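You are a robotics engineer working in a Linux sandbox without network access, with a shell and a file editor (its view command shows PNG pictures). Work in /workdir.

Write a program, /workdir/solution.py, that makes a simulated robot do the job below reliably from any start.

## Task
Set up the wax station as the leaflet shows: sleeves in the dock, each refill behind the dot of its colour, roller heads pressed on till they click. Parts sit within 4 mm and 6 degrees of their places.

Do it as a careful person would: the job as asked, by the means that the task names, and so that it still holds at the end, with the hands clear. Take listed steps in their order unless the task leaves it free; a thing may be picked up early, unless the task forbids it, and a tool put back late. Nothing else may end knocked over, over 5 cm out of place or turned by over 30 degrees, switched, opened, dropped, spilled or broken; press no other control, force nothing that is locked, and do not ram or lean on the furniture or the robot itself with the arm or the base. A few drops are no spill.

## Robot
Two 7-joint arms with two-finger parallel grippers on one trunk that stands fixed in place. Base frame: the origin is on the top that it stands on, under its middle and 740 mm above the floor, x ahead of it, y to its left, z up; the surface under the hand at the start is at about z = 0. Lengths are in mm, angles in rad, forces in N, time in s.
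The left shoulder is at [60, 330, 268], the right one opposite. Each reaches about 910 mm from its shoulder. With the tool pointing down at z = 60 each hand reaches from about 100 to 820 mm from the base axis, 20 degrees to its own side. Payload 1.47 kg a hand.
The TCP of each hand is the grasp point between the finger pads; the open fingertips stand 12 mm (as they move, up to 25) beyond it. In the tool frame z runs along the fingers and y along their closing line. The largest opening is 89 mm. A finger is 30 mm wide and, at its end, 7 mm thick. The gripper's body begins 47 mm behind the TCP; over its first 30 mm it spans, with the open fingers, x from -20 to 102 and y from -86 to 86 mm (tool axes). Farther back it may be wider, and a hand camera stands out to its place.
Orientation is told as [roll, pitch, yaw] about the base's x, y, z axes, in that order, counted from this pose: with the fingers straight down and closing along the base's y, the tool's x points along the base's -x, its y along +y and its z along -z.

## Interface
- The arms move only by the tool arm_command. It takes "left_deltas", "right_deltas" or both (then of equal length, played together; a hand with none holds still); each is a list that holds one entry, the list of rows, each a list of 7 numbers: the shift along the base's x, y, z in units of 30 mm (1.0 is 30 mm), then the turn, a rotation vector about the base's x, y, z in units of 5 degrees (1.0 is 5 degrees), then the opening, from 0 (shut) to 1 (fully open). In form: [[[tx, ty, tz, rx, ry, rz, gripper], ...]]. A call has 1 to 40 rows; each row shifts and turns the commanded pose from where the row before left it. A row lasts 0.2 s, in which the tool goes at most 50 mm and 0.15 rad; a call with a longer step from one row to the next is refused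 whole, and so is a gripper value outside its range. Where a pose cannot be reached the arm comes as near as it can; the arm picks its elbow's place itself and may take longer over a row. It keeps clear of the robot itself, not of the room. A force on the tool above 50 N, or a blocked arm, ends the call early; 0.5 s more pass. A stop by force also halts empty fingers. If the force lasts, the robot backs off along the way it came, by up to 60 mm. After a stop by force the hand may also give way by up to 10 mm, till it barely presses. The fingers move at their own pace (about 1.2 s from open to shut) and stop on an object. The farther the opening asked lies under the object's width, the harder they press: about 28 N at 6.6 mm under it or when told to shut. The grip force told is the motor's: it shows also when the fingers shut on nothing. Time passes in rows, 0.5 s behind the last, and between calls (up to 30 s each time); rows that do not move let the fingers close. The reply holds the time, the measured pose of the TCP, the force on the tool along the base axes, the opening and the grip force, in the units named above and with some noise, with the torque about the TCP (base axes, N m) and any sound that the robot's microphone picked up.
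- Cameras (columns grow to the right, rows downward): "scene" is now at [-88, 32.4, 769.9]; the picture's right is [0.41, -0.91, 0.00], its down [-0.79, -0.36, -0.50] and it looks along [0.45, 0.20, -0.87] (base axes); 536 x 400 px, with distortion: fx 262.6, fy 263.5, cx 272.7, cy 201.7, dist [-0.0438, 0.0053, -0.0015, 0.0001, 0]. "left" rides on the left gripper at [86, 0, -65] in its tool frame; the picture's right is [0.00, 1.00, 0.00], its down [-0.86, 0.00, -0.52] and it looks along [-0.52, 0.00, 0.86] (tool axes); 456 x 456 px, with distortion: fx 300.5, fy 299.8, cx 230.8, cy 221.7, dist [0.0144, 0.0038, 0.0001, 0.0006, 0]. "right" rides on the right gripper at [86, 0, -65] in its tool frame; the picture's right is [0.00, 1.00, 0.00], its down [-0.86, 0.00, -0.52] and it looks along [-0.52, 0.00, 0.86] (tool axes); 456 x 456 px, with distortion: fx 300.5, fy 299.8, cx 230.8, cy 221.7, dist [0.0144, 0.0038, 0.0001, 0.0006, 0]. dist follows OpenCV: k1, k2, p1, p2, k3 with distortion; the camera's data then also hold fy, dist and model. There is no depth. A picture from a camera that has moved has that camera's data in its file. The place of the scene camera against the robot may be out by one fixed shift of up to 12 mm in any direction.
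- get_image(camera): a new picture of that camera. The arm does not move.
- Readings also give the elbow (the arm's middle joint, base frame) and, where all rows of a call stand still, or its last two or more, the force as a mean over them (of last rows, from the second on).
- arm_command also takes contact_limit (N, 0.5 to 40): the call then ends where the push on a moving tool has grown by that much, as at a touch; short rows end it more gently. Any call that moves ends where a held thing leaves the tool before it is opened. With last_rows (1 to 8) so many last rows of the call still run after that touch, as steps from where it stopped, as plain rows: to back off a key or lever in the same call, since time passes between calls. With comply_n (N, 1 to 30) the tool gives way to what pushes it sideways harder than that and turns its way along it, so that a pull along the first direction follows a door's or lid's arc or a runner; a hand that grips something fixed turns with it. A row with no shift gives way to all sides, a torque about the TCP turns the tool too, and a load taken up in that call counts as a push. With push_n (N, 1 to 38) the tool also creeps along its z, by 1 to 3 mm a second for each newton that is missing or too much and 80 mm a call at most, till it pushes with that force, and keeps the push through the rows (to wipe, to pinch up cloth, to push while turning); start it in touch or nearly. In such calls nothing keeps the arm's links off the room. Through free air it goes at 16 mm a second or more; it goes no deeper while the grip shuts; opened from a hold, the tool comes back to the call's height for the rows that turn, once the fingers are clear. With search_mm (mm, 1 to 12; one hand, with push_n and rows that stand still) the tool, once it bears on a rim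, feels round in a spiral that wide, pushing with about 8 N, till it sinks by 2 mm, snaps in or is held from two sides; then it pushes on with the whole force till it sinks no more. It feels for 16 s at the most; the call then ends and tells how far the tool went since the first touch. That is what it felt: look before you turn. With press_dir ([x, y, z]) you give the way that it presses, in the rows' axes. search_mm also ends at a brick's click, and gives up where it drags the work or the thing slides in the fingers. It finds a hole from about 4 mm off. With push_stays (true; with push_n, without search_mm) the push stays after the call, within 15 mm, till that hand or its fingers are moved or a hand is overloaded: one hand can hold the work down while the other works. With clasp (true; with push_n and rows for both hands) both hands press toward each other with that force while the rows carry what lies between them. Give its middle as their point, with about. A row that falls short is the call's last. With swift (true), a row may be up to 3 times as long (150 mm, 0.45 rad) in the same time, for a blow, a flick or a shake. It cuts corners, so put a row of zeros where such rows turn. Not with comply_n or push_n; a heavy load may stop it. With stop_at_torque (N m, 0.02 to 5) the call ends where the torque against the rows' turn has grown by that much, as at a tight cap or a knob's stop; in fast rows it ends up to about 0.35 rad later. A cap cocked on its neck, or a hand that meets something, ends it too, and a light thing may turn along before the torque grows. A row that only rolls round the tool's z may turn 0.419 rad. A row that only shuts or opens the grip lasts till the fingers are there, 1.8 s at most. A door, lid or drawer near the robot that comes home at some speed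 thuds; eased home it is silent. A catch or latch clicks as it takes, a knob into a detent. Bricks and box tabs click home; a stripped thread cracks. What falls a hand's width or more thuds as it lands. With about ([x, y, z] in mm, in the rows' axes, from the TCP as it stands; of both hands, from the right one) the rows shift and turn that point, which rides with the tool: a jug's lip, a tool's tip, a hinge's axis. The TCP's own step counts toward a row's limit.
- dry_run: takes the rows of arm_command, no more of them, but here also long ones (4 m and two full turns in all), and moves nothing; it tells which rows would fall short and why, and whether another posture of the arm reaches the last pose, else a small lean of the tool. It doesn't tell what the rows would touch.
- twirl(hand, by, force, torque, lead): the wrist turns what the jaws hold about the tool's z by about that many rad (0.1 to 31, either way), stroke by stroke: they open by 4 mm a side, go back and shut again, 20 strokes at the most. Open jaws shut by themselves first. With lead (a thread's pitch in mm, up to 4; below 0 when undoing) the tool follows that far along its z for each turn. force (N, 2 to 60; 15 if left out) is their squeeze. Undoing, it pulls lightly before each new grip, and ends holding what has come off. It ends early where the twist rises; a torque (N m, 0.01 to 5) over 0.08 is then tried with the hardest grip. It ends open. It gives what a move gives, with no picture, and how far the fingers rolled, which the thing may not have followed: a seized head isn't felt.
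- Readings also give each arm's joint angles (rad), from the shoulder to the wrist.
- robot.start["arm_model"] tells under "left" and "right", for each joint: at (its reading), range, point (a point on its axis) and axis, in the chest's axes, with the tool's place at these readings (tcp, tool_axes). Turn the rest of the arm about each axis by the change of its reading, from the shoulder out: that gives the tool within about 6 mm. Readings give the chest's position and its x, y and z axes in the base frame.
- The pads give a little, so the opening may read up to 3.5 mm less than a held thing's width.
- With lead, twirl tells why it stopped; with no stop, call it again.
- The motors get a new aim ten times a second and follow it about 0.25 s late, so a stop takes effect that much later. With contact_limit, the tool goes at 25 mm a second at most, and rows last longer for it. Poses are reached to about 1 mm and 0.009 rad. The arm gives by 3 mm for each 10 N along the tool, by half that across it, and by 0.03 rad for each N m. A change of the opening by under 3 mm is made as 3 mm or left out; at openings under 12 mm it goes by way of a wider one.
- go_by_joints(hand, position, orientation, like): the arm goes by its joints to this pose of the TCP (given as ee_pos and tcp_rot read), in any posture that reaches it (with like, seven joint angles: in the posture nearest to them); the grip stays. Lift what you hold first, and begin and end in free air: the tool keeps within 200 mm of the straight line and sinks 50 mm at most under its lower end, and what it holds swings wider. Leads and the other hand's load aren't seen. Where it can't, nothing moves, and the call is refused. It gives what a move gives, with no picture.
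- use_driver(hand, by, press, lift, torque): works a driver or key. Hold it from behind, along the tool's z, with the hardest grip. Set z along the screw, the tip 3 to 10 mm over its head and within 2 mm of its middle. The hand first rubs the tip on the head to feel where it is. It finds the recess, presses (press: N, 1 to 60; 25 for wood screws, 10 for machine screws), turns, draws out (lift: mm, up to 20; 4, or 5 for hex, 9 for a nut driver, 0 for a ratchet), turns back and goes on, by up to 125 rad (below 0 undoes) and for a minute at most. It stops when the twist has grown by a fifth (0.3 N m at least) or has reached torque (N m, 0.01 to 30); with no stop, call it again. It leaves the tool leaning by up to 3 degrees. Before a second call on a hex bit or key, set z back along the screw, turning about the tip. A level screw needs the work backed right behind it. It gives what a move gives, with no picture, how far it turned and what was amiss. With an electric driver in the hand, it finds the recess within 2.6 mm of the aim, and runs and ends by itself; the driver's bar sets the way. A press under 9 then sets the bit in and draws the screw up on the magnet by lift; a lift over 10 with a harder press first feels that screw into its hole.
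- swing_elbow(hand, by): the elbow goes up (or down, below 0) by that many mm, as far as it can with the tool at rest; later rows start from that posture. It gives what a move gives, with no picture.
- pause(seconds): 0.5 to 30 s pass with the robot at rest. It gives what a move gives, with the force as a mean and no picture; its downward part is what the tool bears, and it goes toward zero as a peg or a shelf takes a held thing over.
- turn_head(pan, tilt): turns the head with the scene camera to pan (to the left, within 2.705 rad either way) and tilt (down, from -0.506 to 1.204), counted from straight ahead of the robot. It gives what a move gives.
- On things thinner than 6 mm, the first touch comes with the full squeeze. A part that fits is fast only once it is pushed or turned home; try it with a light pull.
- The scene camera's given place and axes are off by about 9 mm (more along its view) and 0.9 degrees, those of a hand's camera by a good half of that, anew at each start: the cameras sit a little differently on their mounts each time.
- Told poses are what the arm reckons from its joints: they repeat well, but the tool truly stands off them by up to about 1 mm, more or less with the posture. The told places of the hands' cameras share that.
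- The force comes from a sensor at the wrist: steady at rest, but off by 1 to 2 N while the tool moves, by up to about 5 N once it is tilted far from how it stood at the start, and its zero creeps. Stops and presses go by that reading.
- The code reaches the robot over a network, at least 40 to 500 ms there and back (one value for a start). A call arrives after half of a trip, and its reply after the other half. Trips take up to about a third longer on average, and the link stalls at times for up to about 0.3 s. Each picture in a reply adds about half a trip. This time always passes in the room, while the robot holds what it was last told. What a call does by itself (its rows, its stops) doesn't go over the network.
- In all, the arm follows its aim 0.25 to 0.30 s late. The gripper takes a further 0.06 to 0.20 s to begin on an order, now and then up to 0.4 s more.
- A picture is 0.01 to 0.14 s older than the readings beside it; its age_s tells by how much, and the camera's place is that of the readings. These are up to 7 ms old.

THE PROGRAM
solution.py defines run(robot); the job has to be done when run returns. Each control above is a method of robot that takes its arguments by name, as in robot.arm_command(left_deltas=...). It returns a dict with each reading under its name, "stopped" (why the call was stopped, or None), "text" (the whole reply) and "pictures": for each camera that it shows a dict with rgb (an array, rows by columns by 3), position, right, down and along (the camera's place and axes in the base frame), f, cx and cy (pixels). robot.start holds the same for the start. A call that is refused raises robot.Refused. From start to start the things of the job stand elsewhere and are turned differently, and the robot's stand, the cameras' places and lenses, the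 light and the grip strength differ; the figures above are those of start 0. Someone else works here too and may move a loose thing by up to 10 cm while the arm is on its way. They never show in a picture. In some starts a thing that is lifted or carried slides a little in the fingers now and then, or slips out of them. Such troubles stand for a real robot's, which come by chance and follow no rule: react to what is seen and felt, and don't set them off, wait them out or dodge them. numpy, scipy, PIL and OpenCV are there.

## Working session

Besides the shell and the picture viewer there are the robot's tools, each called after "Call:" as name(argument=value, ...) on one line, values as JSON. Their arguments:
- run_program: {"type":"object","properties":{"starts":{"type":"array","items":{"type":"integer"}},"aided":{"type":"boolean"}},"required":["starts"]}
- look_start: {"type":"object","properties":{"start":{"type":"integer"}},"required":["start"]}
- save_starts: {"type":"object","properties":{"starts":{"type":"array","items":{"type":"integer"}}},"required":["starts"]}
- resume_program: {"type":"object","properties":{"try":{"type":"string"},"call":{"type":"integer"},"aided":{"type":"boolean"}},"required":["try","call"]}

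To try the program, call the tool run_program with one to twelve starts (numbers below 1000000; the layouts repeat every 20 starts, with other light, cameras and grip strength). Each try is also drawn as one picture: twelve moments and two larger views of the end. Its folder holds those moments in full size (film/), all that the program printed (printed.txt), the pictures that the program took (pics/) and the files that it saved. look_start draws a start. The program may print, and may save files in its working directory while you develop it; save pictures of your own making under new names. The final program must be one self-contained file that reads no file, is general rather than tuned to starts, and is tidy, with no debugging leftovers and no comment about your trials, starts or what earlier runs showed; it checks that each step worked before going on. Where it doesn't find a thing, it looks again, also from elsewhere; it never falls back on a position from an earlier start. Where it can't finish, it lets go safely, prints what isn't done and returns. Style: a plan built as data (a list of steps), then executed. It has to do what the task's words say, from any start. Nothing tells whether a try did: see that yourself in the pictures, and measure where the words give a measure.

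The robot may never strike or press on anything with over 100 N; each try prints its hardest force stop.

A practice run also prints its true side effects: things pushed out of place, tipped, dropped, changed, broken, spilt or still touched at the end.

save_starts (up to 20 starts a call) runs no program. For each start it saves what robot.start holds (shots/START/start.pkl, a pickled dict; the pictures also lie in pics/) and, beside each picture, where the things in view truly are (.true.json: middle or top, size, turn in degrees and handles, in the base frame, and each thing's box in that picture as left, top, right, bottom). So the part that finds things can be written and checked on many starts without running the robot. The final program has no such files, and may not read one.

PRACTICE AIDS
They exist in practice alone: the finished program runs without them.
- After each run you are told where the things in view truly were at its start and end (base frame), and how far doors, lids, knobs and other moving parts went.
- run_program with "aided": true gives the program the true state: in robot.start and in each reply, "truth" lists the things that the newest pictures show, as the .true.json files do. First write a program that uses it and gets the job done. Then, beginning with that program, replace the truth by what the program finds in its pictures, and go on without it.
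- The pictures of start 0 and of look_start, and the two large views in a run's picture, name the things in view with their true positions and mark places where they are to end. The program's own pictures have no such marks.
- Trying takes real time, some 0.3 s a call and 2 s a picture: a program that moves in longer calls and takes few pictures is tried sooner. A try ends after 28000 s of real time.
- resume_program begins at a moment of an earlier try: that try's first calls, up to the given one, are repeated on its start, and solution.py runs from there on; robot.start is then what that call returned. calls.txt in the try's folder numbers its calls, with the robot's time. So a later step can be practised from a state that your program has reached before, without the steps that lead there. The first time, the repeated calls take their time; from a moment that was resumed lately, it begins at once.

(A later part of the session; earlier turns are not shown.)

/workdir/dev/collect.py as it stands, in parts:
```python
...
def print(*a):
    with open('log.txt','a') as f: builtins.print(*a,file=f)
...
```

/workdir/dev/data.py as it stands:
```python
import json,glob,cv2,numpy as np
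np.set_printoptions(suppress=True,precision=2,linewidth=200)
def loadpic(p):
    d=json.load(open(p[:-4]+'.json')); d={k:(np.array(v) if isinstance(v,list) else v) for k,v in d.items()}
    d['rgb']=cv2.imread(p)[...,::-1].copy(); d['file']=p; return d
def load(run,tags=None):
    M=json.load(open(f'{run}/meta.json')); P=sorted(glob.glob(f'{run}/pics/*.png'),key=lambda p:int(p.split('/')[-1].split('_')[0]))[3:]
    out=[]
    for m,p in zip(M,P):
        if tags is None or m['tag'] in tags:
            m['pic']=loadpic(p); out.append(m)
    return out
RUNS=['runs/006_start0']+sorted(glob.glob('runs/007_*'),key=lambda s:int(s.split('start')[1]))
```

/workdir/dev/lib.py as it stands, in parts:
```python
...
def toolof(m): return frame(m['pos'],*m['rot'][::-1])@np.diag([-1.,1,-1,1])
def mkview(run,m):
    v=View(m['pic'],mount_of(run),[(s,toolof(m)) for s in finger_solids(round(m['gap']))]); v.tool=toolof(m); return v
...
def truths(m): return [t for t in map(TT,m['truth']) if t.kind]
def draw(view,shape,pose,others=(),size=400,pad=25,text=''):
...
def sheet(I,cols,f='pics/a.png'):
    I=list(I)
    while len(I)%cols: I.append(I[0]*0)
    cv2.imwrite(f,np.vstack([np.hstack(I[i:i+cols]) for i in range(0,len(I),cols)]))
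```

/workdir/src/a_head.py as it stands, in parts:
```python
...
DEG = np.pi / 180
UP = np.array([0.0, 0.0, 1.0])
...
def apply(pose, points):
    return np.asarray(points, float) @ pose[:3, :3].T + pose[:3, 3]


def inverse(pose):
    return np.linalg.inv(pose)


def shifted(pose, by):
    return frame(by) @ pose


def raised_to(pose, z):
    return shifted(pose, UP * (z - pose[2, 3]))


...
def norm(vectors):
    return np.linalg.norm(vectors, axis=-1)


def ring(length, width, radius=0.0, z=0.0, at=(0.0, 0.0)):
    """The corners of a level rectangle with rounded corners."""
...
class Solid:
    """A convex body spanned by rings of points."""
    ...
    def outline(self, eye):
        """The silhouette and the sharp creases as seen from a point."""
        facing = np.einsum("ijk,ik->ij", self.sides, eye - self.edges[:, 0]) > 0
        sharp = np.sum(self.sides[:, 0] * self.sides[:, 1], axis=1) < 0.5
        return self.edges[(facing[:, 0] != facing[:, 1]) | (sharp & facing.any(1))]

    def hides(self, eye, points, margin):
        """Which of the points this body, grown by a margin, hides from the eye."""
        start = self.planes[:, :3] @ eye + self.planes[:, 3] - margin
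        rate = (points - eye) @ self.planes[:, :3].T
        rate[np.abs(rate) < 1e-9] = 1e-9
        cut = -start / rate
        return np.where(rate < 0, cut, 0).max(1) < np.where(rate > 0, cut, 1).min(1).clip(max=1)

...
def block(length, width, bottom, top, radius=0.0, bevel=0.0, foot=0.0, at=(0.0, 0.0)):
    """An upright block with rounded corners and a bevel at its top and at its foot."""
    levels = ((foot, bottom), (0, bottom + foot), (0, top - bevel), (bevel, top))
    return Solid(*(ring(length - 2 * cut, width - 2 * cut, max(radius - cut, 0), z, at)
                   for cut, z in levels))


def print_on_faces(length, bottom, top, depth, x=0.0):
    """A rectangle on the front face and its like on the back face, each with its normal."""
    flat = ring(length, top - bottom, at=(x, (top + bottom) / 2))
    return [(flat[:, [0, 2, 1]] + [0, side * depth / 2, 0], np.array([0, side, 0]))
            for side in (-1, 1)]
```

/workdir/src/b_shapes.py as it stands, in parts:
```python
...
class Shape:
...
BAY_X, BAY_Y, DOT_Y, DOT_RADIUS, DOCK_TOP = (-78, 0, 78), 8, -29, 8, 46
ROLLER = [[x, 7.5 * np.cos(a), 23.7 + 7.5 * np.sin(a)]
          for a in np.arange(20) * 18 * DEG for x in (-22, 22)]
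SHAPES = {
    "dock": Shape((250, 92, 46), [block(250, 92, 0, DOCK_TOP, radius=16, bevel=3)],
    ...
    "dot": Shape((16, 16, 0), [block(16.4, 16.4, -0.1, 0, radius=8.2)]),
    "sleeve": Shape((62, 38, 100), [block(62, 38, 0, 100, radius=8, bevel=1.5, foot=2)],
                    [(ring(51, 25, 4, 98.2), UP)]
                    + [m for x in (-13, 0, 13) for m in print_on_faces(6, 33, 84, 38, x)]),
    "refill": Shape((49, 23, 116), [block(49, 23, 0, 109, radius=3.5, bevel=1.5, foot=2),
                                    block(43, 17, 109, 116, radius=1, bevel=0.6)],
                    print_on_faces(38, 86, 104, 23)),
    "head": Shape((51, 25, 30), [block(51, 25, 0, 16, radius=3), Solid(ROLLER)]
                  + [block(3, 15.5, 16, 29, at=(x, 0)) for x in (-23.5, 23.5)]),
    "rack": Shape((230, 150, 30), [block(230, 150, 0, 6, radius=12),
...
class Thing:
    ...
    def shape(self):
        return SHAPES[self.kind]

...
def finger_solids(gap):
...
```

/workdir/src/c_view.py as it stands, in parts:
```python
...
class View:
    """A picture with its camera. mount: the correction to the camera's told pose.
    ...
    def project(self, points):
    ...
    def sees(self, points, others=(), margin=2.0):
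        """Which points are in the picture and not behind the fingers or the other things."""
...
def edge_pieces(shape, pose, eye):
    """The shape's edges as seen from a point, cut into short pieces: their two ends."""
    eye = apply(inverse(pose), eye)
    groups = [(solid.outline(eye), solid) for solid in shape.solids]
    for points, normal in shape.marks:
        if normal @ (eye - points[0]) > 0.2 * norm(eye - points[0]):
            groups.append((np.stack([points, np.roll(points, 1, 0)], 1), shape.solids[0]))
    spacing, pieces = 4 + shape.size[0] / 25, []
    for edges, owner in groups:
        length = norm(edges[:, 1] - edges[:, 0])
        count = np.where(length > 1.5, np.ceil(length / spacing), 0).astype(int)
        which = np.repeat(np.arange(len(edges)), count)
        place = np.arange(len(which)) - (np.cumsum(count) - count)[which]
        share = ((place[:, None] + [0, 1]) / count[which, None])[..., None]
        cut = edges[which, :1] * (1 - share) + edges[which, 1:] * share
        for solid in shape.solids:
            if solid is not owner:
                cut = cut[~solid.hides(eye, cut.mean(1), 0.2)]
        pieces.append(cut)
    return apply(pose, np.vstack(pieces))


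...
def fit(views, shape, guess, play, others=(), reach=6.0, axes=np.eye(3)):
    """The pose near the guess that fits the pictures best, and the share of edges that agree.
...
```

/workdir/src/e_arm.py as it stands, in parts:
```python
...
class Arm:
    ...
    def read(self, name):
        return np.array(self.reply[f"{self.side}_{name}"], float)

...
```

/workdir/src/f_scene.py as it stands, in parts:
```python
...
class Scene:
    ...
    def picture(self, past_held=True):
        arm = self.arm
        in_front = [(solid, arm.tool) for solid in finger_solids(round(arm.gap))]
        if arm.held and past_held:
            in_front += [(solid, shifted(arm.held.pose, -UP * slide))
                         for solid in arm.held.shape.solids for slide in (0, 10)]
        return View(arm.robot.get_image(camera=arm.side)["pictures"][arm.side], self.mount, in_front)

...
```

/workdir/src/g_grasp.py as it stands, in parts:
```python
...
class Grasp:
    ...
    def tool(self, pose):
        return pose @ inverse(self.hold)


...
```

View /workdir/pics/a.png

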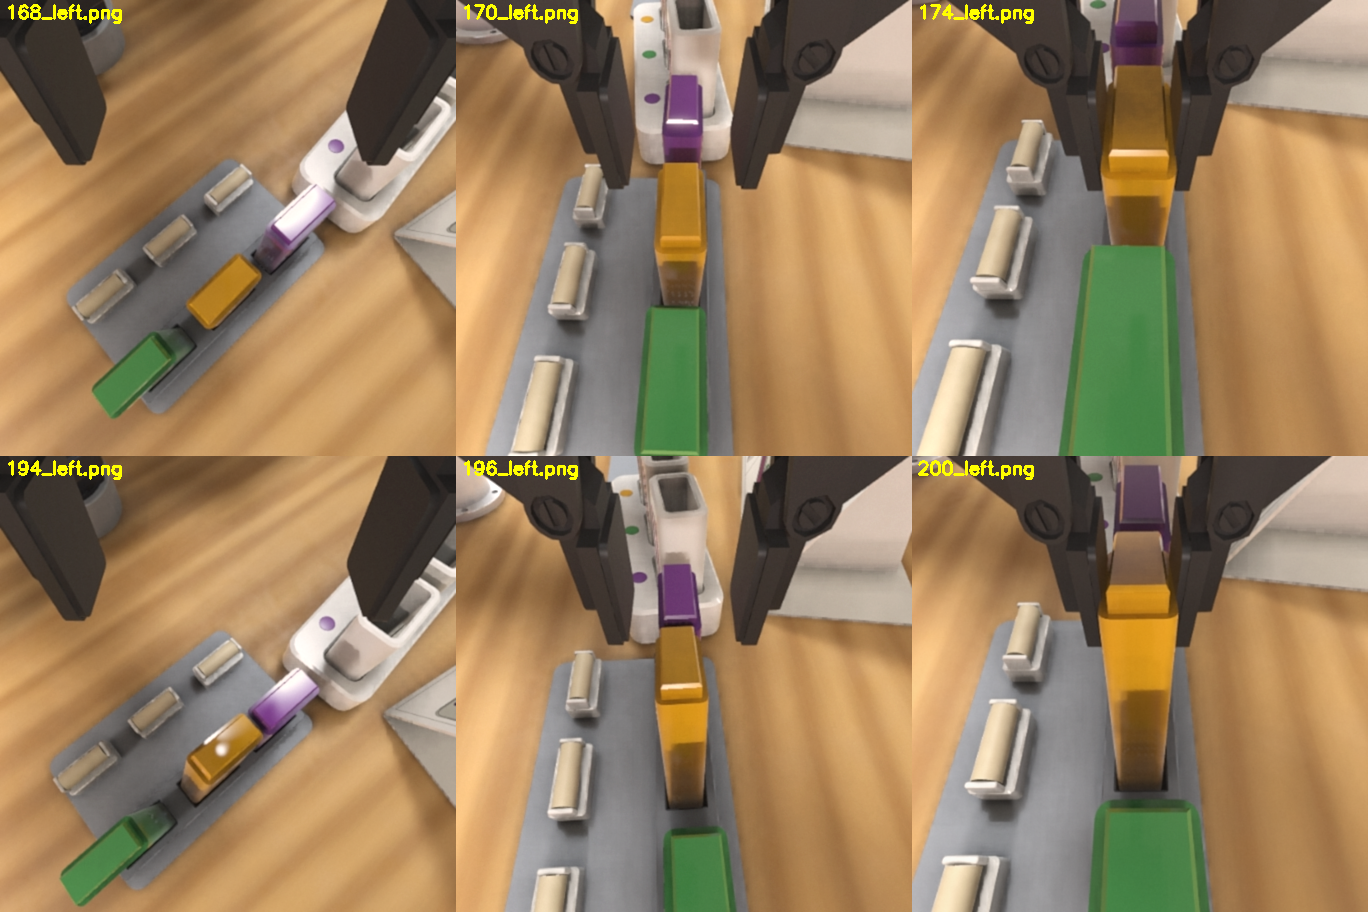

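```bash
cd /workdir && cat >> dev/lib.py <<'E'
def mkv(m,held=False):
    v=View(m['pic'],np.array(m['mount']),[(s,toolof(m)) for s in finger_solids(round(m['gap']))]); v.tool=toolof(m); return v
E
cat > dev/t11.py <<'E'
exec(open('dev/lib.py').read())
I=[]
for run in ['runs/013_start14','runs/013_start3','runs/011_start2']:
    for m in load(run,['measure_slide']):
        if m['held']!='refill': continue
        v=mkv(m); T=truths(m)
        t=max([t for t in T if t.kind=='refill'],key=lambda t:t.pose[2,3])
        nominal=v.tool@np.array(m['hold'])
        g=raised_to(nominal,t.pose[2,3])
        print(run,m['n'],t.t['centre'],t.t['tilt'],(t.pose-nominal)[:3,3])
        sc=[fit([v],t.shape,shifted(g,UP*d),(0.5,.5,.01,0,0,.5),reach=3,axes=v.tool[:3,:3])[1] for d in range(-8,9)]
        print(np.array(sc))
        I.append(draw(v,t.shape,g,[],size=460,pad=30,text=str(m['n'])))
sheet(I[:6],3)
E
python3 dev/t11.py
```

```text
runs/013_start14 313 [356.0, 172.0, 198.0] 1 [-0.13 -0.33  0.19]
[0.64 0.63 0.62 0.62 0.65 0.57 0.47 0.49 0.42 0.39 0.51 0.49 0.46 0.47 0.44 0.46 0.46]
runs/013_start14 335 [365.0, 95.0, 199.0] 0 [-0.83 -0.36  1.21]
[0.59 0.59 0.6  0.53 0.52 0.48 0.49 0.49 0.51 0.46 0.41 0.47 0.39 0.36 0.36 0.38 0.39]
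runs/013_start3 174 [330.0, 254.0, 192.0] 0 [ 0.55  0.02 -6.02]
[0.53 0.57 0.66 0.63 0.58 0.58 0.58 0.56 0.58 0.48 0.42 0.54 0.53 0.51 0.48 0.55 0.51]
runs/013_start3 221 [344.0, 176.0, 198.0] 0 [-0.33 -0.06 -0.34]
[0.56 0.66 0.68 0.69 0.65 0.63 0.65 0.6  0.58 0.49 0.61 0.63 0.58 0.54 0.51 0.5  0.52]
runs/013_start3 243 [359.0, 99.0, 198.0] 0 [ 0.02 -0.48  0.04]
[0.56 0.64 0.67 0.69 0.66 0.62 0.68 0.66 0.63 0.55 0.55 0.66 0.65 0.61 0.56 0.53 0.48]
```

View /workdir/pics/a.png

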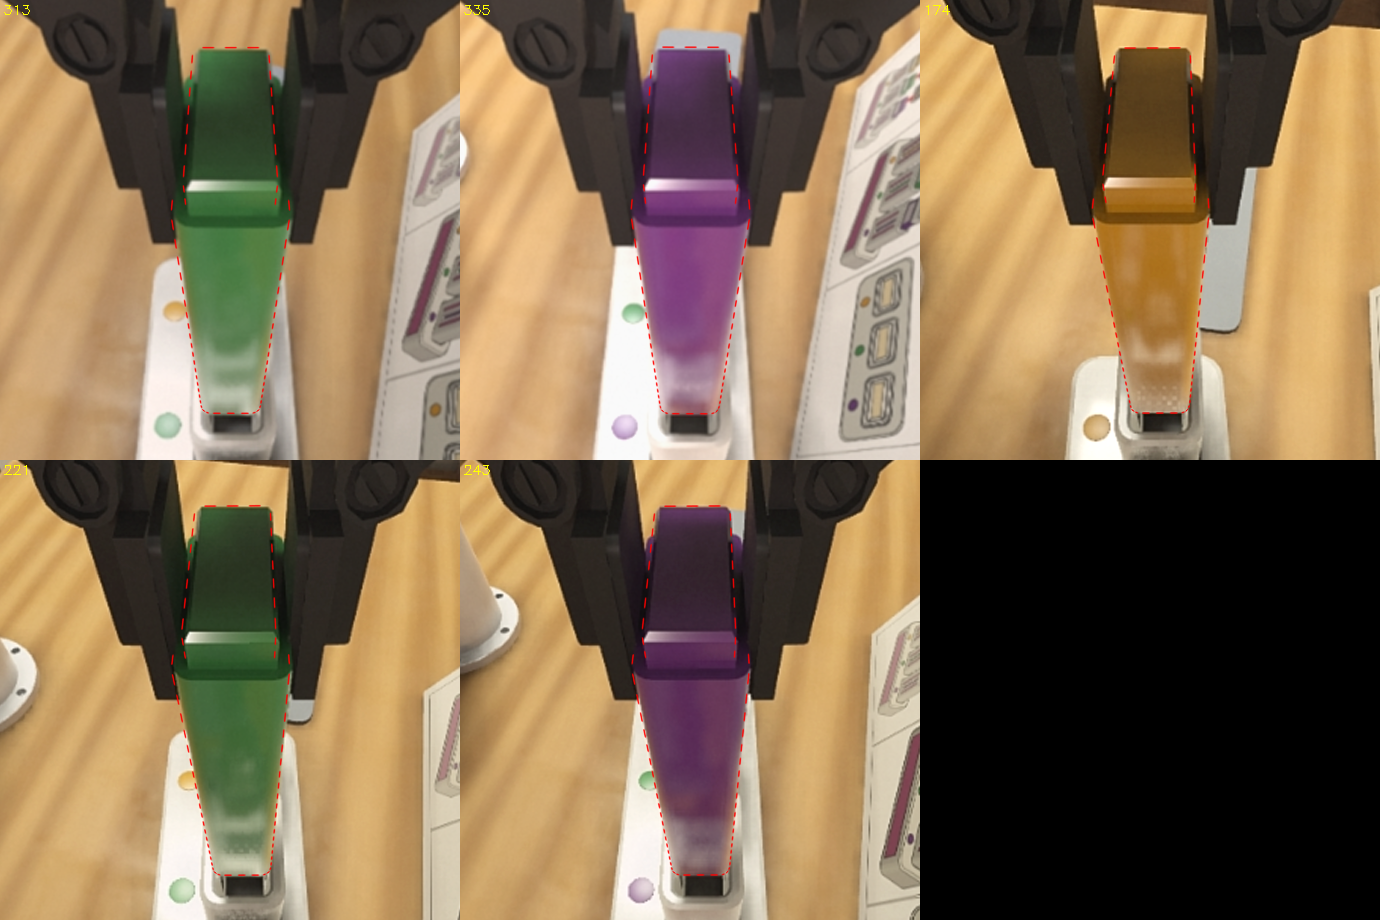

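```bash
cd /workdir && cat > dev/t12.py <<'E'
exec(open('dev/lib.py').read())
I=[]
def crop(v,pose,pt,h,size=460):
    c=v.project(apply(pose,pt)); s=size/2/h
    A=np.array([[-s,0,size/2+s*c[0]],[0,-s,size/2+s*c[1]]])
    im=cv2.warpAffine(np.ascontiguousarray(v.picture['rgb'][...,::-1]),A,(size,size),flags=cv2.INTER_CUBIC)
    return (255*(np.clip(im/np.percentile(im,99.5),0,1))**.6).astype(np.uint8)
for run in ['runs/013_start3']:
    for m in load(run):
        if not 205<m['n']<232: continue
        v=mkv(m); T=truths(m)
        t=[t for t in T if 'aloe' in t.name and t.kind=='refill']
        if not t: continue
        t=t[0]; d=norm(v.eye-apply(t.pose,[0,0,110]))
        print(m['n'],m['tag'],d)
        I.append(crop(v,t.pose,[0,0,110],300*32/d))
sheet(I[:9],3)
E
python3 dev/t12.py
```

```text
206 survey 606.1113139215179
208 survey 775.9611983858356
210 inspect 186.98818756834896
212 take 138.63180870781156
216 take 105.71170300964125
219 insert 105.1138696600891
221 measure_slide 105.83106182752715
228 find_at 165.18837862941655
230 find_at 144.10024219438083/workdir/dev/t12.py:7: RuntimeWarning: invalid value encountered in divide
  return (255*(np.clip(im/np.percentile(im,99.5),0,1))**.6).astype(np.uint8)
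/workdir/dev/t12.py:7: RuntimeWarning: invalid value encountered in cast
  return (255*(np.clip(im/np.percentile(im,99.5),0,1))**.6).astype(np.uint8)
```

View /workdir/pics/a.png

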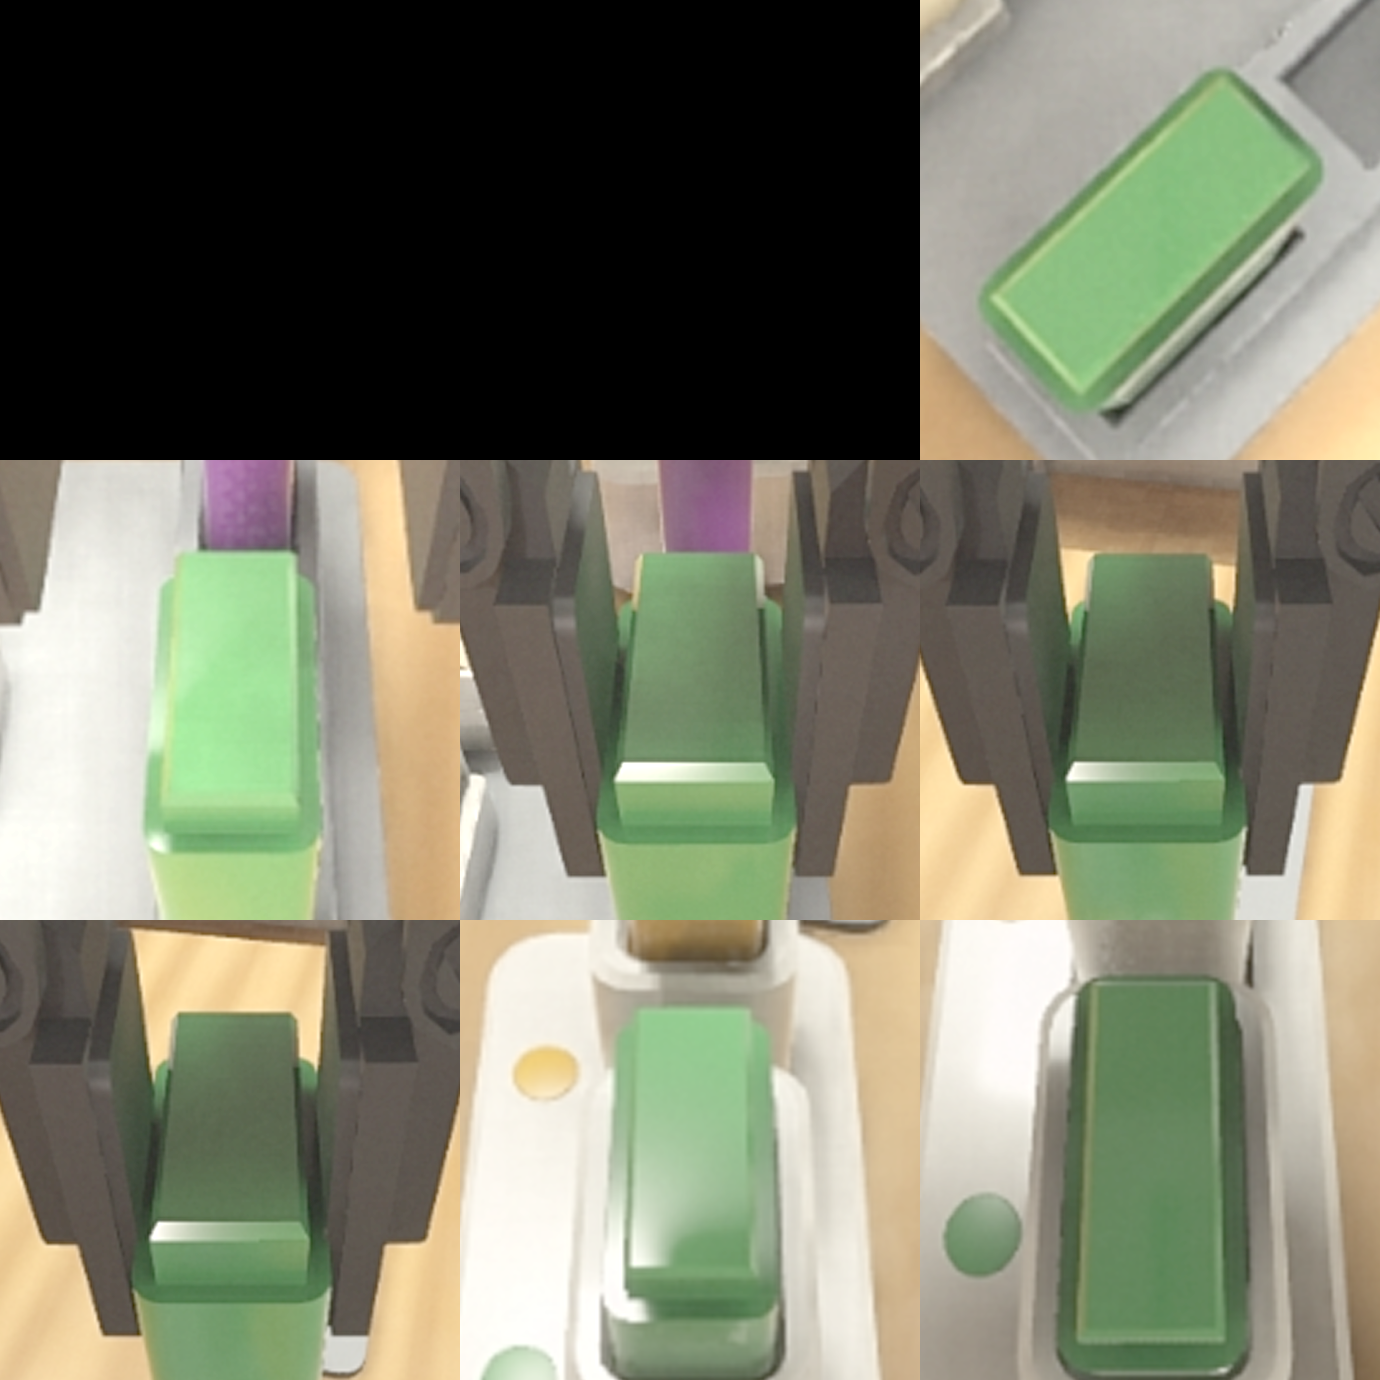

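```bash
cd /workdir && cat > dev/t13.py <<'E'
exec(open('dev/lib.py').read())
from collections import Counter
D=[]
for run in RUNS[1:9]:
    M=load(run)
    for m in M:
        if m['tag'] in('survey','calib'): continue
        T=truths(m); v=None
        for t in T:
            if t.kind=='refill' and t.t['tilt']<1:
                v=v or mkview(run,m)
                top=apply(t.pose,[[0,0,112]])
                if norm(v.eye-top[0])<200 and v.sees(top,[u for u in T if u is not t and u.kind=='head'])[0] and norm(v.project(top)[0]-228)<140:
                    D.append((m['tag'],v,t,[u for u in T if u is not t and norm(u.pose[:2,3]-t.pose[:2,3])<100]))
print(Counter(d[0] for d in D))
rng=np.random.default_rng(0); D=[D[i] for i in rng.permutation(len(D))[:70]]
def mk(zs,L,W,b,bz,r,zb):
    return Shape((49,23,116),[block(49,23,0,zs,radius=r,foot=2),Solid(ring(L,W,z=zb),ring(L,W,z=116-bz),ring(L-2*b,W-2*b,z=116))],print_on_faces(38,86,104,23)+[(ring(L-2*b,W-2*b,z=116),UP),(ring(L,W,z=116-bz),UP)])
import copy
def ep(shape, pose, eye):
    eye = apply(inverse(pose), eye)
    groups = [(solid.outline(eye), solid) for solid in shape.solids]
    for points, normal in shape.marks:
        if normal @ (eye - points[0]) > 0.2 * norm(eye - points[0]):
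            groups.append((np.stack([points, np.roll(points, 1, 0)], 1), None))
    spacing, pieces = 4 + shape.size[0] / 25, []
    for edges, owner in groups:
        length = norm(edges[:, 1] - edges[:, 0])
        count = np.where(length > 1.5, np.ceil(length / spacing), 0).astype(int)
        which = np.repeat(np.arange(len(edges)), count)
        place = np.arange(len(which)) - (np.cumsum(count) - count)[which]
        share = ((place[:, None] + [0, 1]) / count[which, None])[..., None]
        cut = edges[which, :1] * (1 - share) + edges[which, 1:] * share
        for solid in shape.solids:
            if solid is not owner:
                cut = cut[~solid.hides(eye, cut.mean(1), 0.2 if owner else -0.1)]
        pieces.append(cut)
    return apply(pose, np.vstack(pieces))
edge_pieces=ep
def score(q):
    s=mk(*q); R=[fit([v],s,t.pose,(.6,.6,.15,0,0,.5),o,reach=1.5) for _,v,t,o in D]
    return np.mean([r[1] for r in R])
q=np.array([108,43,17,1,1.5,4,108.]); best=score(q); print(best)
for step in(1,.5):
  for it in range(2):
    for i in range(len(q)):
        for sg in(1,-1):
            while True:
                p=q.copy(); p[i]+=sg*step*(.5 if i==3 else 1)
                if p[3]<.2 or p[4]<.2: break
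                s=score(p)
                if s>best: best,q=s,p
                else: break
    print(q,best,flush=True)
E
time python3 dev/t13.py
```

```text
Counter({'hover': 37, 'near': 27, 'after': 24, 'above': 21, 'held2': 20, 'held': 18})
0.6869733706047177
[108.   43.   17.    1.    1.5   4.  107. ] 0.6872777642482972
[108.   43.   17.    1.    1.5   4.  107. ] 0.6872777642482972
[108.   43.   17.    1.    1.5   4.  107.5] 0.6873497772822472
[108.   43.   17.    1.    1.5   4.  107.5] 0.6873497772822472
real	0m42.168s
user	0m40.929s
sys	0m1.192s
```

```bash
cd /workdir && cat dev/t1.py && python3 dev/t1.py | tail -30; python3 dev/t3.py | grep -v '^$'
```

```text
exec(open('dev/lib.py').read())
rng=np.random.default_rng(0); R={}; I=[]; t0=time.time()
for run in RUNS:
    M=load(run,['near','hover'])
    for a,b in zip(M[::2],M[1::2]):
        T=truths(b); t=min(T,key=lambda t:norm(t.pose[:2,3]-b['pos'][:2]))
        if norm(t.pose[:2,3]-b['pos'][:2])>10: continue
        V=[mkview(run,a),mkview(run,b)]; O=[o for o in T if o is not t]
        for nm,vs,pl in (('both',V,(10,10,3,.01,.01,10)),('hover',V[1:],(10,10,.01,.01,.01,10)),('near',V[:1],(10,10,.01,.01,.01,10))):
            g=t.pose@frame([*rng.uniform(-3,3,2),0],rng.uniform(-5,5)*DEG)
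            p,s=fit(vs,t.shape,g,pl,O); d=inverse(t.pose)@p
            e=toolof(b)[:3,:3].T@(p[:3,3]-t.pose[:3,3])
            R.setdefault((t.kind,nm),[]).append([e[0],e[1],d[2,3],heading(d[:,0])/DEG,s])
            if run==RUNS[2] and nm=='both' and len(R[t.kind,nm])%3!=1: I+=[draw(v,t.shape,p,O,pad=8) for v in V]
for k,v in R.items(): v=np.array(v); print(k,len(v),'mean',v.mean(0),'sd',v.std(0),'max',abs(v).max(0)[:4],'minscore %.2f'%v[:,4].min())
sheet(I[:12],4); print(time.time()-t0)
('sleeve', 'both') 42 mean [-0.01 -0.06 -0.11 -0.03  0.69] sd [0.39 0.32 0.22 0.28 0.04] max [1.05 0.93 0.57 0.61] minscore 0.56
('sleeve', 'hover') 42 mean [0.17 0.01 0.   0.18 0.71] sd [0.44 0.56 0.   1.33 0.05] max [1.22 2.79 0.   8.52] minscore 0.43
('sleeve', 'near') 42 mean [-0.06 -0.08 -0.   -0.05  0.72] sd [0.4  0.32 0.   0.26 0.05] max [1.12 0.75 0.   0.65] minscore 0.57
('refill', 'both') 42 mean [ 0.03 -0.12 -0.1   0.1   0.8 ] sd [0.35 0.4  0.34 0.27 0.06] max [0.96 0.91 0.89 0.74] minscore 0.66
('refill', 'hover') 42 mean [ 0.08 -0.09  0.    0.15  0.84] sd [0.43 0.39 0.   0.26 0.06] max [1.38 0.88 0.   0.97] minscore 0.68
('refill', 'near') 42 mean [ 0.03 -0.26 -0.    0.23  0.8 ] sd [0.36 0.47 0.   0.25 0.07] max [0.93 1.07 0.   0.74] minscore 0.66
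('head', 'both') 37 mean [ 0.4  -0.01 -0.35  0.05  0.76] sd [0.39 0.44 0.35 0.22 0.04] max [1.17 0.89 1.19 0.5 ] minscore 0.67
('head', 'hover') 37 mean [ 0.65 -0.01 -0.    0.06  0.78] sd [0.39 0.46 0.   0.22 0.04] max [1.51 0.87 0.   0.5 ] minscore 0.67
('head', 'near') 37 mean [ 0.22 -0.09  0.    0.12  0.79] sd [0.44 0.42 0.   0.24 0.04] max [1.3  0.94 0.   0.74] minscore 0.69
8.557106733322144
('head', 'above') 38 mean [-0.8   0.06  0.98 -0.69  0.52  0.03] sd [1.82 0.41 2.8  2.39 0.05] max [ 7.4   0.87 11.48  9.41] minscore 0.40
('head', 'held') 38 mean [-1.11  0.03  1.34 -0.72  0.54  0.03] sd [1.26 0.41 1.74 1.86 0.04] max [3.64 0.96 5.8  6.93] minscore 0.44
('head', 'held2') 38 mean [-0.69  0.16  0.37 -1.22  0.52  0.03] sd [1.86 0.37 3.   2.64 0.06] max [ 6.8   0.89 11.38 10.51] minscore 0.35
('refill', 'above') 39 mean [-1.26 -0.01  1.44  2.11  0.64  0.23] sd [0.94 0.35 1.34 1.5  0.05] max [3.18 0.8  5.3  6.38] minscore 0.51
('refill', 'held') 39 mean [-1.13 -0.12 -0.42  1.39  0.67  0.28] sd [0.85 0.35 3.47 1.76 0.08] max [ 3.06  0.87 10.92  7.12] minscore 0.41
('refill', 'held2') 39 mean [-1.94  0.02  0.63  1.58  0.65  0.28] sd [1.26 0.36 2.23 1.98 0.07] max [5.87 0.76 6.71 6.92] minscore 0.48
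('sleeve', 'above') 39 mean [-0.57  0.   -0.24 -0.12  0.55  0.21] sd [1.18 0.42 1.1  1.31 0.08] max [4.27 1.   3.14 3.33] minscore 0.40
('sleeve', 'held') 39 mean [-0.05 -0.07 -0.43  0.43  0.6   0.23] sd [0.79 0.38 1.36 0.54 0.06] max [2.05 1.07 4.59 1.13] minscore 0.45
('sleeve', 'held2') 39 mean [ 0.07 -0.   -0.53  0.38  0.6   0.23] sd [0.7  0.36 1.35 0.58 0.06] max [2.14 0.85 4.32 1.22] minscore 0.44
('tg dock for head', 'above') 38 mean [0.08 0.17 0.   0.05 0.86 0.  ] sd [0.39 0.47 0.   0.32 0.05] max [0.71 0.88 0.   0.65] minscore 0.76
('tg dock for head', 'held2') 38 mean [0.11 0.25 0.   0.06 0.88 0.  ] sd [0.52 0.47 0.   0.33 0.05] max [0.94 1.13 0.   0.59] minscore 0.78
('tg dock for refill', 'above') 39 mean [0.26 0.11 0.   0.02 0.87 0.  ] sd [0.48 0.45 0.   0.33 0.03] max [1.23 0.83 0.   0.57] minscore 0.81
('tg dock for refill', 'held2') 39 mean [0.3  0.28 0.   0.06 0.88 0.  ] sd [0.61 0.47 0.   0.34 0.04] max [1.46 1.19 0.   0.63] minscore 0.77
('tg dock for sleeve', 'above') 39 mean [-0.06  0.24  0.    0.18  0.8   0.  ] sd [0.49 0.44 0.   0.47 0.1 ] max [1.15 1.1  0.   1.14] minscore 0.59
('tg dock for sleeve', 'held2') 39 mean [0.24 0.46 0.   0.19 0.62 0.  ] sd [0.74 0.54 0.   0.55 0.05] max [2.3  1.34 0.   1.94] minscore 0.48
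('tg refill for head', 'above') 38 mean [ 0.06 -0.84  0.   -0.14  0.83  0.  ] sd [0.46 0.9  0.   0.52 0.06] max [1.36 2.32 0.   1.9 ] minscore 0.71
('tg refill for head', 'held2') 38 mean [ 0.01 -0.08  0.   -0.05  0.78  0.  ] sd [0.57 0.48 0.   0.27 0.07] max [2.39 1.38 0.   0.53] minscore 0.59
('tg sleeve for head', 'above') 38 mean [-0.08 -0.3  -0.    0.26  0.8   0.  ] sd [0.45 0.56 0.   0.45 0.05] max [0.97 1.55 0.   1.42] minscore 0.64
('tg sleeve for head', 'held2') 38 mean [-0.01 -0.09  0.   -0.1   0.79  0.  ] sd [0.66 1.08 0.   0.33 0.1 ] max [2.53 5.18 0.   0.74] minscore 0.51
('tg sleeve for refill', 'above') 39 mean [0.03 0.14 0.   0.23 0.75 0.  ] sd [0.4  0.42 0.   0.34 0.05] max [1.17 1.23 0.   0.93] minscore 0.62
('tg sleeve for refill', 'held2') 39 mean [ 0.1   0.05 -0.    0.    0.65  0.  ] sd [0.46 0.54 0.   0.33 0.05] max [0.99 1.84 0.   0.89] minscore 0.54
12.058191776275635
```

```bash
cd /workdir && cat > dev/t12.py <<'E'
exec(open('dev/lib.py').read())
I=[]
for run in ['runs/013_start3']:
  for kind in('head','sleeve'):
    M=load(run); k=[i for i,m in enumerate(M) if m['tag']=='measure_slide' and m['held']==kind][-1]
    for m in (M[k-4],M[k-3],M[k],M[k+1]):
        v=mkv(m); T=truths(m)
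        t=min([t for t in T if t.kind==kind],key=lambda t:norm(v.project(apply(t.pose,UP*t.shape.size[2]))-[228,170]))
        print(m['n'],m['tag'])
        I.append(draw(v,t.shape,t.pose,[],size=400,pad=8))
sheet(I[:8],4)
E
python3 dev/t12.py
```

```text
321 inspect
323 take
332 measure_slide
346 find_at
141 inspect
143 take
152 measure_slide
159 find_at
```

View /workdir/pics/a.png

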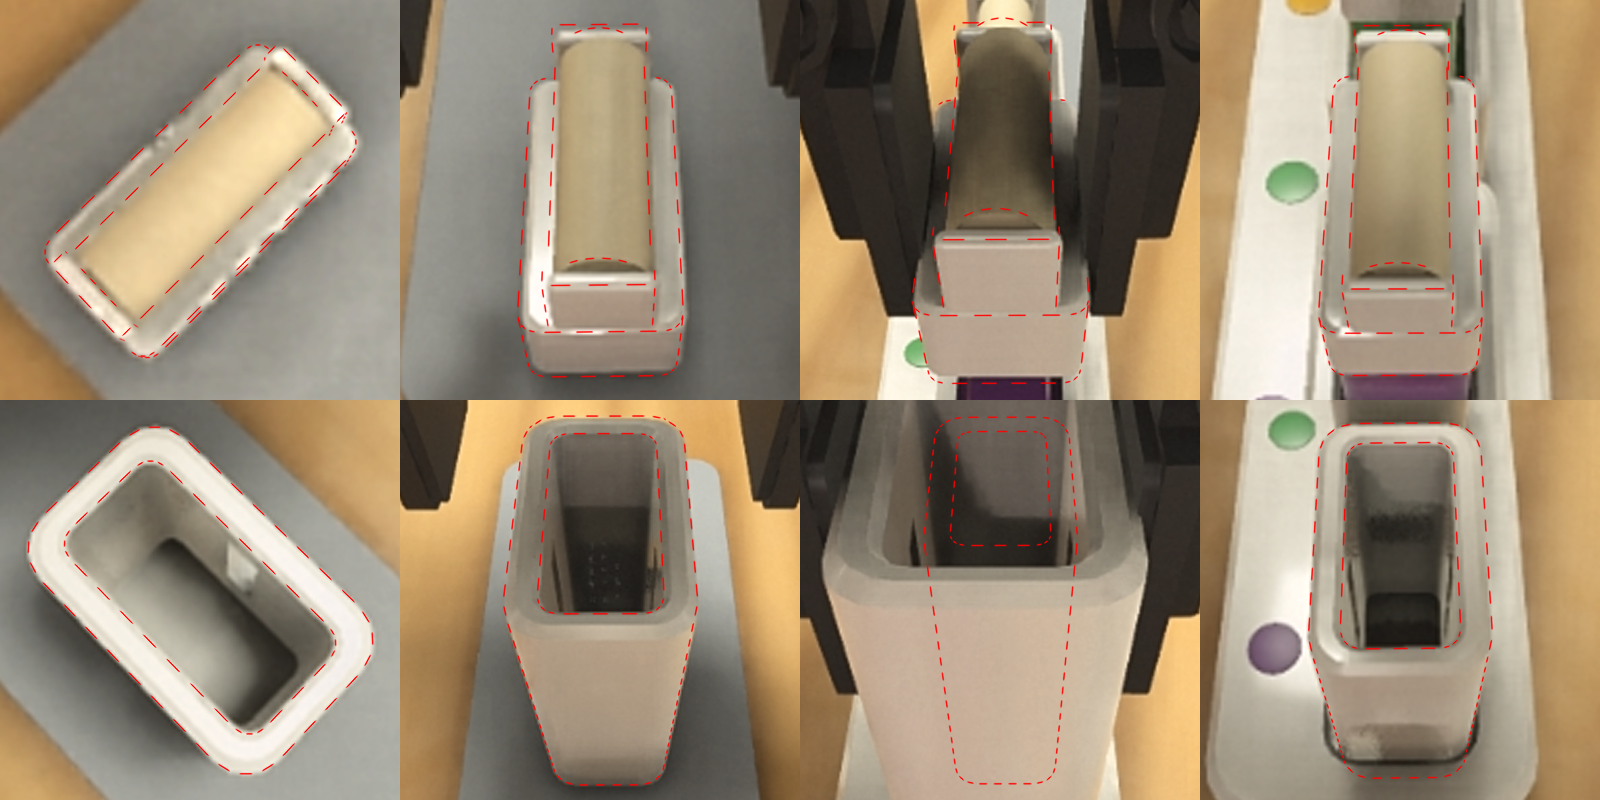

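```bash
cd /workdir && python3 - <<'E'
import re
p='src/c_view.py'; s=open(p).read()
s=s.replace("cut = cut[~solid.hides(eye, cut.mean(1), 0.2)]","cut = cut[~solid.hides(eye, cut.mean(1), -0.1)]")
open(p,'w').write(s)
E
cat > dev/t13.py <<'E'
exec(open('dev/lib.py').read())
from collections import Counter
KIND=sys.argv[1]
D=[]
for run in RUNS[1:]:
    M=load(run)
    for m in M:
        if m['tag'] in('survey','calib'): continue
        T=truths(m); v=None
        for t in T:
            if t.kind==KIND and t.t['tilt']<1:
                v=v or mkview(run,m)
                top=apply(t.pose,[UP*t.shape.size[2]])
                if norm(v.eye-top[0])<200 and v.sees(top,[u for u in T if u is not t and u.kind in('refill','head') and u.pose[2,3]>t.pose[2,3]+5])[0] and norm(v.project(top)[0]-228)<110:
                    D.append((m['tag'],v,t,[u for u in T if u is not t and norm(u.pose[:2,3]-t.pose[:2,3])<100 and u.kind not in('rack','board')]))
print(Counter(d[0] for d in D))
rng=np.random.default_rng(0); D=[D[i] for i in rng.permutation(len(D))[:120]]
def mkhead(zb,r,R,zc,xl,ct,cw,cz,cx,foot):
    ROLLER = [[x, R * np.cos(a), zc + R * np.sin(a)] for a in np.arange(20) * 18 * DEG for x in (-xl, xl)]
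    return Shape((51, 25, 30), [block(51, 25, 0, zb, radius=r,foot=foot), Solid(ROLLER)] + [block(ct, cw, zb, cz, at=(x, 0)) for x in (-cx, cx)])
def mksleeve(r,b,bz,foot,L,W,ri,zi,L2,W2):
    return Shape((62, 38, 100), [Solid(ring(62-2*foot,38-2*foot,r-foot),ring(62,38,r,foot),ring(62,38,r,100-bz),ring(62-2*b,38-2*b,r-b,100))],
                    [(ring(L, W, ri, zi), UP)] + [m for x in (-13, 0, 13) for m in print_on_faces(6, 33, 84, 38, x)])
mk,q=dict(head=(mkhead,[16,3,7.5,23,22,3,15.5,28,23.5,.5]),sleeve=(mksleeve,[8,1.5,1.5,2,51,25,4,98.2,0,0]))[KIND]; q=np.array(q,float)
def score(q):
    s=mk(*q); R=[fit([v],s,t.pose,(.3,.3,.1,0,0,.5),o,reach=1.5) for _,v,t,o in D]
    return np.mean([r[1] for r in R])
best=score(q); print(best)
for step in(1,.5,.25):
  for it in range(2):
    for i in range(len(q)):
        for sg in(1,-1):
            while True:
                p=q.copy(); p[i]+=sg*step
                if p.min()<0: break
                s=score(p)
                if s>best+1e-4: best,q=s,p
                else: break
    print(q,best,flush=True)
E
nproc; (python3 dev/t13.py head > /tmp/h.txt &  python3 dev/t13.py sleeve > /tmp/s.txt; wait); cat /tmp/h.txt /tmp/s.txt
```

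```text
2
Counter({'hover': 35, 'after': 20, 'held': 7, 'held2': 6, 'above': 6})
0.6591397498303163
[15.   3.   7.5 22.  23.   4.  15.5 27.  23.5  1.5] 0.7013916848887943
[15.   3.   7.5 22.  23.   4.  15.5 28.  23.5  1.5] 0.7085154535419972
[15.5  3.   7.5 23.  23.   4.  15.5 28.  23.5  2. ] 0.7474378531475563
[15.5  3.   7.5 23.  23.   4.  15.5 28.  23.5  2. ] 0.7474378531475563
[15.75  3.    7.5  23.   23.    4.   15.5  28.   23.5   2.  ] 0.7522126823850891
[15.75  3.    7.5  23.   23.    4.   15.5  28.   23.5   2.  ] 0.7522126823850891
Counter({'near': 39, 'hover': 39, 'after': 36})
0.7053444271778825
[ 7.   2.5  1.5  2.  50.  24.   2.  99.2  0.   0. ] 0.8304561960398776
[ 8.   1.5  1.5  3.  50.  24.   2.  99.2  0.   0. ] 0.8370855770282051
[ 7.5  1.5  1.5  3.  50.  24.   2.5 99.2  0.   0. ] 0.852183379050236
[ 7.5  1.5  1.5  3.  50.  24.   2.5 99.2  0.   0. ] 0.852183379050236
[ 7.5   1.5   1.5   3.   49.75 23.75  2.75 99.2   0.    0.  ] 0.8557559119773896
[ 7.5   1.5   1.5   3.   49.75 23.75  2.75 99.2   0.    0.  ] 0.8557559119773896
```

```bash
cd /workdir && python3 - <<'E'
p='src/b_shapes.py'; s=open(p).read()
s=s.replace("""ROLLER = [[x, 7.5 * np.cos(a), 23.7 + 7.5 * np.sin(a)]
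          for a in np.arange(20) * 18 * DEG for x in (-22, 22)]""","""ROLLER = [[x, 7.5 * np.cos(a), 23 + 7.5 * np.sin(a)]
          for a in np.arange(20) * 18 * DEG for x in (-23, 23)]""")
s=s.replace("""[block(62, 38, 0, 100, radius=8, bevel=1.5, foot=2)],
                    [(ring(51, 25, 4, 98.2), UP)]""","""[block(62, 38, 0, 100, radius=7.5, bevel=1.5, foot=3)],
                    [(ring(50, 24, 2.5, 99), UP)]""")
s=s.replace("""    "refill": Shape((49, 23, 116), [block(49, 23, 0, 109, radius=3.5, bevel=1.5, foot=2),
                                    block(43, 17, 109, 116, radius=1, bevel=0.6)],
                    print_on_faces(38, 86, 104, 23)),""","""    "refill": Shape((49, 23, 116), [block(49, 23, 0, 108, radius=4, foot=2), Solid(*NECK)],
                    [(points, UP) for points in NECK[1:]] + print_on_faces(38, 86, 104, 23)),""")
s=s.replace("SHAPES = {","NECK = ring(43, 17, z=108), ring(43, 17, z=114.5), ring(41, 15, z=116)\nSHAPES = {")
s=s.replace("""[block(51, 25, 0, 16, radius=3), Solid(ROLLER)]
                  + [block(3, 15.5, 16, 29, at=(x, 0))""","""[block(51, 25, 0, 16, radius=3, foot=2), Solid(ROLLER)]
                  + [block(4, 15.5, 16, 28, at=(x, 0))""")
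open(p,'w').write(s)
E
python3 dev/t1.py | tail -30; python3 dev/t3.py | grep -v '^$'; python3 dev/t11.py
```

```text
('sleeve', 'both') 42 mean [ 0.04 -0.04 -0.16 -0.01  0.84] sd [0.37 0.3  0.22 0.28 0.05] max [1.02 0.83 0.64 0.68] minscore 0.66
('sleeve', 'hover') 42 mean [ 0.23  0.03 -0.    0.22  0.84] sd [0.41 0.59 0.   1.5  0.07] max [1.18 3.2  0.   9.66] minscore 0.46
('sleeve', 'near') 42 mean [-0.04 -0.05  0.   -0.03  0.9 ] sd [0.39 0.32 0.   0.24 0.05] max [1.12 0.77 0.   0.58] minscore 0.75
('refill', 'both') 42 mean [ 0.07 -0.12  0.25  0.07  0.69] sd [0.36 0.4  0.39 0.22 0.06] max [1.03 0.86 1.   0.62] minscore 0.57
('refill', 'hover') 42 mean [-0.07 -0.08  0.    0.14  0.75] sd [0.37 0.4  0.   0.24 0.05] max [0.75 0.89 0.   0.71] minscore 0.66
('refill', 'near') 42 mean [ 0.04 -0.24  0.    0.06  0.66] sd [0.38 0.45 0.   0.25 0.07] max [1.09 0.98 0.   0.59] minscore 0.46
('head', 'both') 37 mean [ 0.21 -0.01 -0.31  0.07  0.78] sd [0.37 0.44 0.37 0.22 0.04] max [1.07 0.91 1.34 0.53] minscore 0.67
('head', 'hover') 37 mean [ 0.45 -0.    0.    0.07  0.81] sd [0.39 0.45 0.   0.21 0.03] max [1.49 0.86 0.   0.55] minscore 0.70
('head', 'near') 37 mean [ 0.04 -0.08  0.    0.16  0.83] sd [0.42 0.42 0.   0.25 0.03] max [0.99 0.95 0.   0.79] minscore 0.72
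9.496332883834839
('head', 'above') 38 mean [ 0.82  0.05 -0.1   0.79  0.65  0.03] sd [1.57 0.41 2.66 1.9  0.09] max [ 7.93  0.83 12.14  7.35] minscore 0.31
('head', 'held') 38 mean [ 0.23 -0.    0.25  0.99  0.66  0.03] sd [1.52 0.39 1.52 2.13 0.08] max [ 6.63  0.83  7.98 11.44] minscore 0.41
('head', 'held2') 38 mean [ 0.04  0.16 -0.51  0.01  0.63  0.03] sd [1.89 0.37 2.35 1.7  0.12] max [8.97 0.82 8.57 5.48] minscore 0.36
('refill', 'above') 39 mean [ 0.86 -0.07 -0.48  0.47  0.64  0.23] sd [1.56 0.41 2.29 1.   0.08] max [ 6.03  1.   11.39  3.39] minscore 0.40
('refill', 'held') 39 mean [-0.24 -0.14 -1.62 -0.89  0.66  0.28] sd [0.97 0.35 4.11 2.55 0.13] max [ 4.04  0.8  14.24  9.55] minscore 0.30
('refill', 'held2') 39 mean [-0.09 -0.01 -0.68 -0.28  0.64  0.28] sd [1.48 0.46 2.59 1.41 0.09] max [ 6.18  1.46 10.66  6.64] minscore 0.41
('sleeve', 'above') 39 mean [-0.51 -0.05  0.32 -1.08  0.61  0.21] sd [1.06 0.39 0.69 1.65 0.11] max [3.   0.79 2.18 5.58] minscore 0.40
('sleeve', 'held') 39 mean [ 0.32 -0.09 -0.53  0.08  0.7   0.23] sd [0.88 0.36 1.8  0.66 0.11] max [4.65 0.93 7.14 2.55] minscore 0.39
('sleeve', 'held2') 39 mean [ 0.43 -0.   -0.33 -0.13  0.7   0.23] sd [0.96 0.38 1.64 0.6  0.1 ] max [4.04 0.82 7.2  2.33] minscore 0.36
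('tg dock for head', 'above') 38 mean [0.08 0.17 0.   0.05 0.86 0.  ] sd [0.39 0.47 0.   0.33 0.05] max [0.71 0.88 0.   0.65] minscore 0.77
('tg dock for head', 'held2') 38 mean [0.11 0.25 0.   0.06 0.88 0.  ] sd [0.52 0.47 0.   0.33 0.05] max [0.94 1.13 0.   0.59] minscore 0.78
('tg dock for refill', 'above') 39 mean [0.26 0.12 0.   0.02 0.87 0.  ] sd [0.48 0.45 0.   0.33 0.03] max [1.26 0.87 0.   0.55] minscore 0.81
('tg dock for refill', 'held2') 39 mean [0.29 0.29 0.   0.05 0.88 0.  ] sd [0.61 0.47 0.   0.34 0.04] max [1.46 1.19 0.   0.63] minscore 0.79
('tg dock for sleeve', 'above') 39 mean [-0.06  0.24  0.    0.18  0.8   0.  ] sd [0.49 0.44 0.   0.47 0.1 ] max [1.15 1.1  0.   1.14] minscore 0.59
('tg dock for sleeve', 'held2') 39 mean [0.24 0.46 0.   0.19 0.62 0.  ] sd [0.74 0.53 0.   0.55 0.04] max [2.3  1.34 0.   1.94] minscore 0.48
('tg refill for head', 'above') 38 mean [-0.03  0.06  0.   -0.09  0.76  0.  ] sd [0.4  0.48 0.   0.42 0.06] max [1.25 1.22 0.   0.74] minscore 0.63
('tg refill for head', 'held2') 38 mean [-0.06 -0.05  0.   -0.08  0.7   0.  ] sd [0.43 0.46 0.   0.25 0.04] max [1.41 1.21 0.   0.68] minscore 0.62
('tg sleeve for head', 'above') 38 mean [-0.11  0.12 -0.    0.22  0.8   0.  ] sd [0.45 0.65 0.   0.48 0.06] max [0.98 1.38 0.   1.22] minscore 0.63
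('tg sleeve for head', 'held2') 38 mean [ 0.05 -0.05 -0.   -0.19  0.78  0.  ] sd [0.68 0.73 0.   0.55 0.1 ] max [2.52 2.23 0.   2.83] minscore 0.49
('tg sleeve for refill', 'above') 39 mean [ 0.01 -0.28 -0.    0.36  0.78  0.  ] sd [0.52 0.66 0.   0.62 0.07] max [1.47 2.83 0.   3.41] minscore 0.63
('tg sleeve for refill', 'held2') 39 mean [ 0.08  0.06 -0.    0.04  0.73  0.  ] sd [0.47 0.53 0.   0.23 0.06] max [1.11 1.86 0.   0.56] minscore 0.59
12.9195876121521
runs/013_start14 313 [356.0, 172.0, 198.0] 1 [-0.13 -0.33  0.19]
[0.35 0.41 0.46 0.46 0.42 0.44 0.57 0.57 0.6  0.55 0.42 0.37 0.33 0.37 0.35 0.35 0.38]
runs/013_start14 335 [365.0, 95.0, 199.0] 0 [-0.83 -0.36  1.21]
[0.3  0.34 0.45 0.46 0.4  0.39 0.52 0.54 0.61 0.54 0.37 0.36 0.31 0.29 0.26 0.37 0.32]
runs/013_start3 174 [330.0, 254.0, 192.0] 0 [ 0.55  0.02 -6.02]
[0.31 0.43 0.5  0.49 0.48 0.43 0.51 0.59 0.7  0.61 0.41 0.41 0.38 0.39 0.43 0.41 0.46]
runs/013_start3 221 [344.0, 176.0, 198.0] 0 [-0.33 -0.06 -0.34]
[0.29 0.43 0.47 0.49 0.5  0.46 0.47 0.61 0.7  0.61 0.41 0.46 0.42 0.48 0.44 0.38 0.45]
runs/013_start3 243 [359.0, 99.0, 198.0] 0 [ 0.02 -0.48  0.04]
[0.3  0.41 0.46 0.48 0.52 0.52 0.49 0.65 0.76 0.6  0.38 0.47 0.41 0.46 0.44 0.35 0.39]
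```

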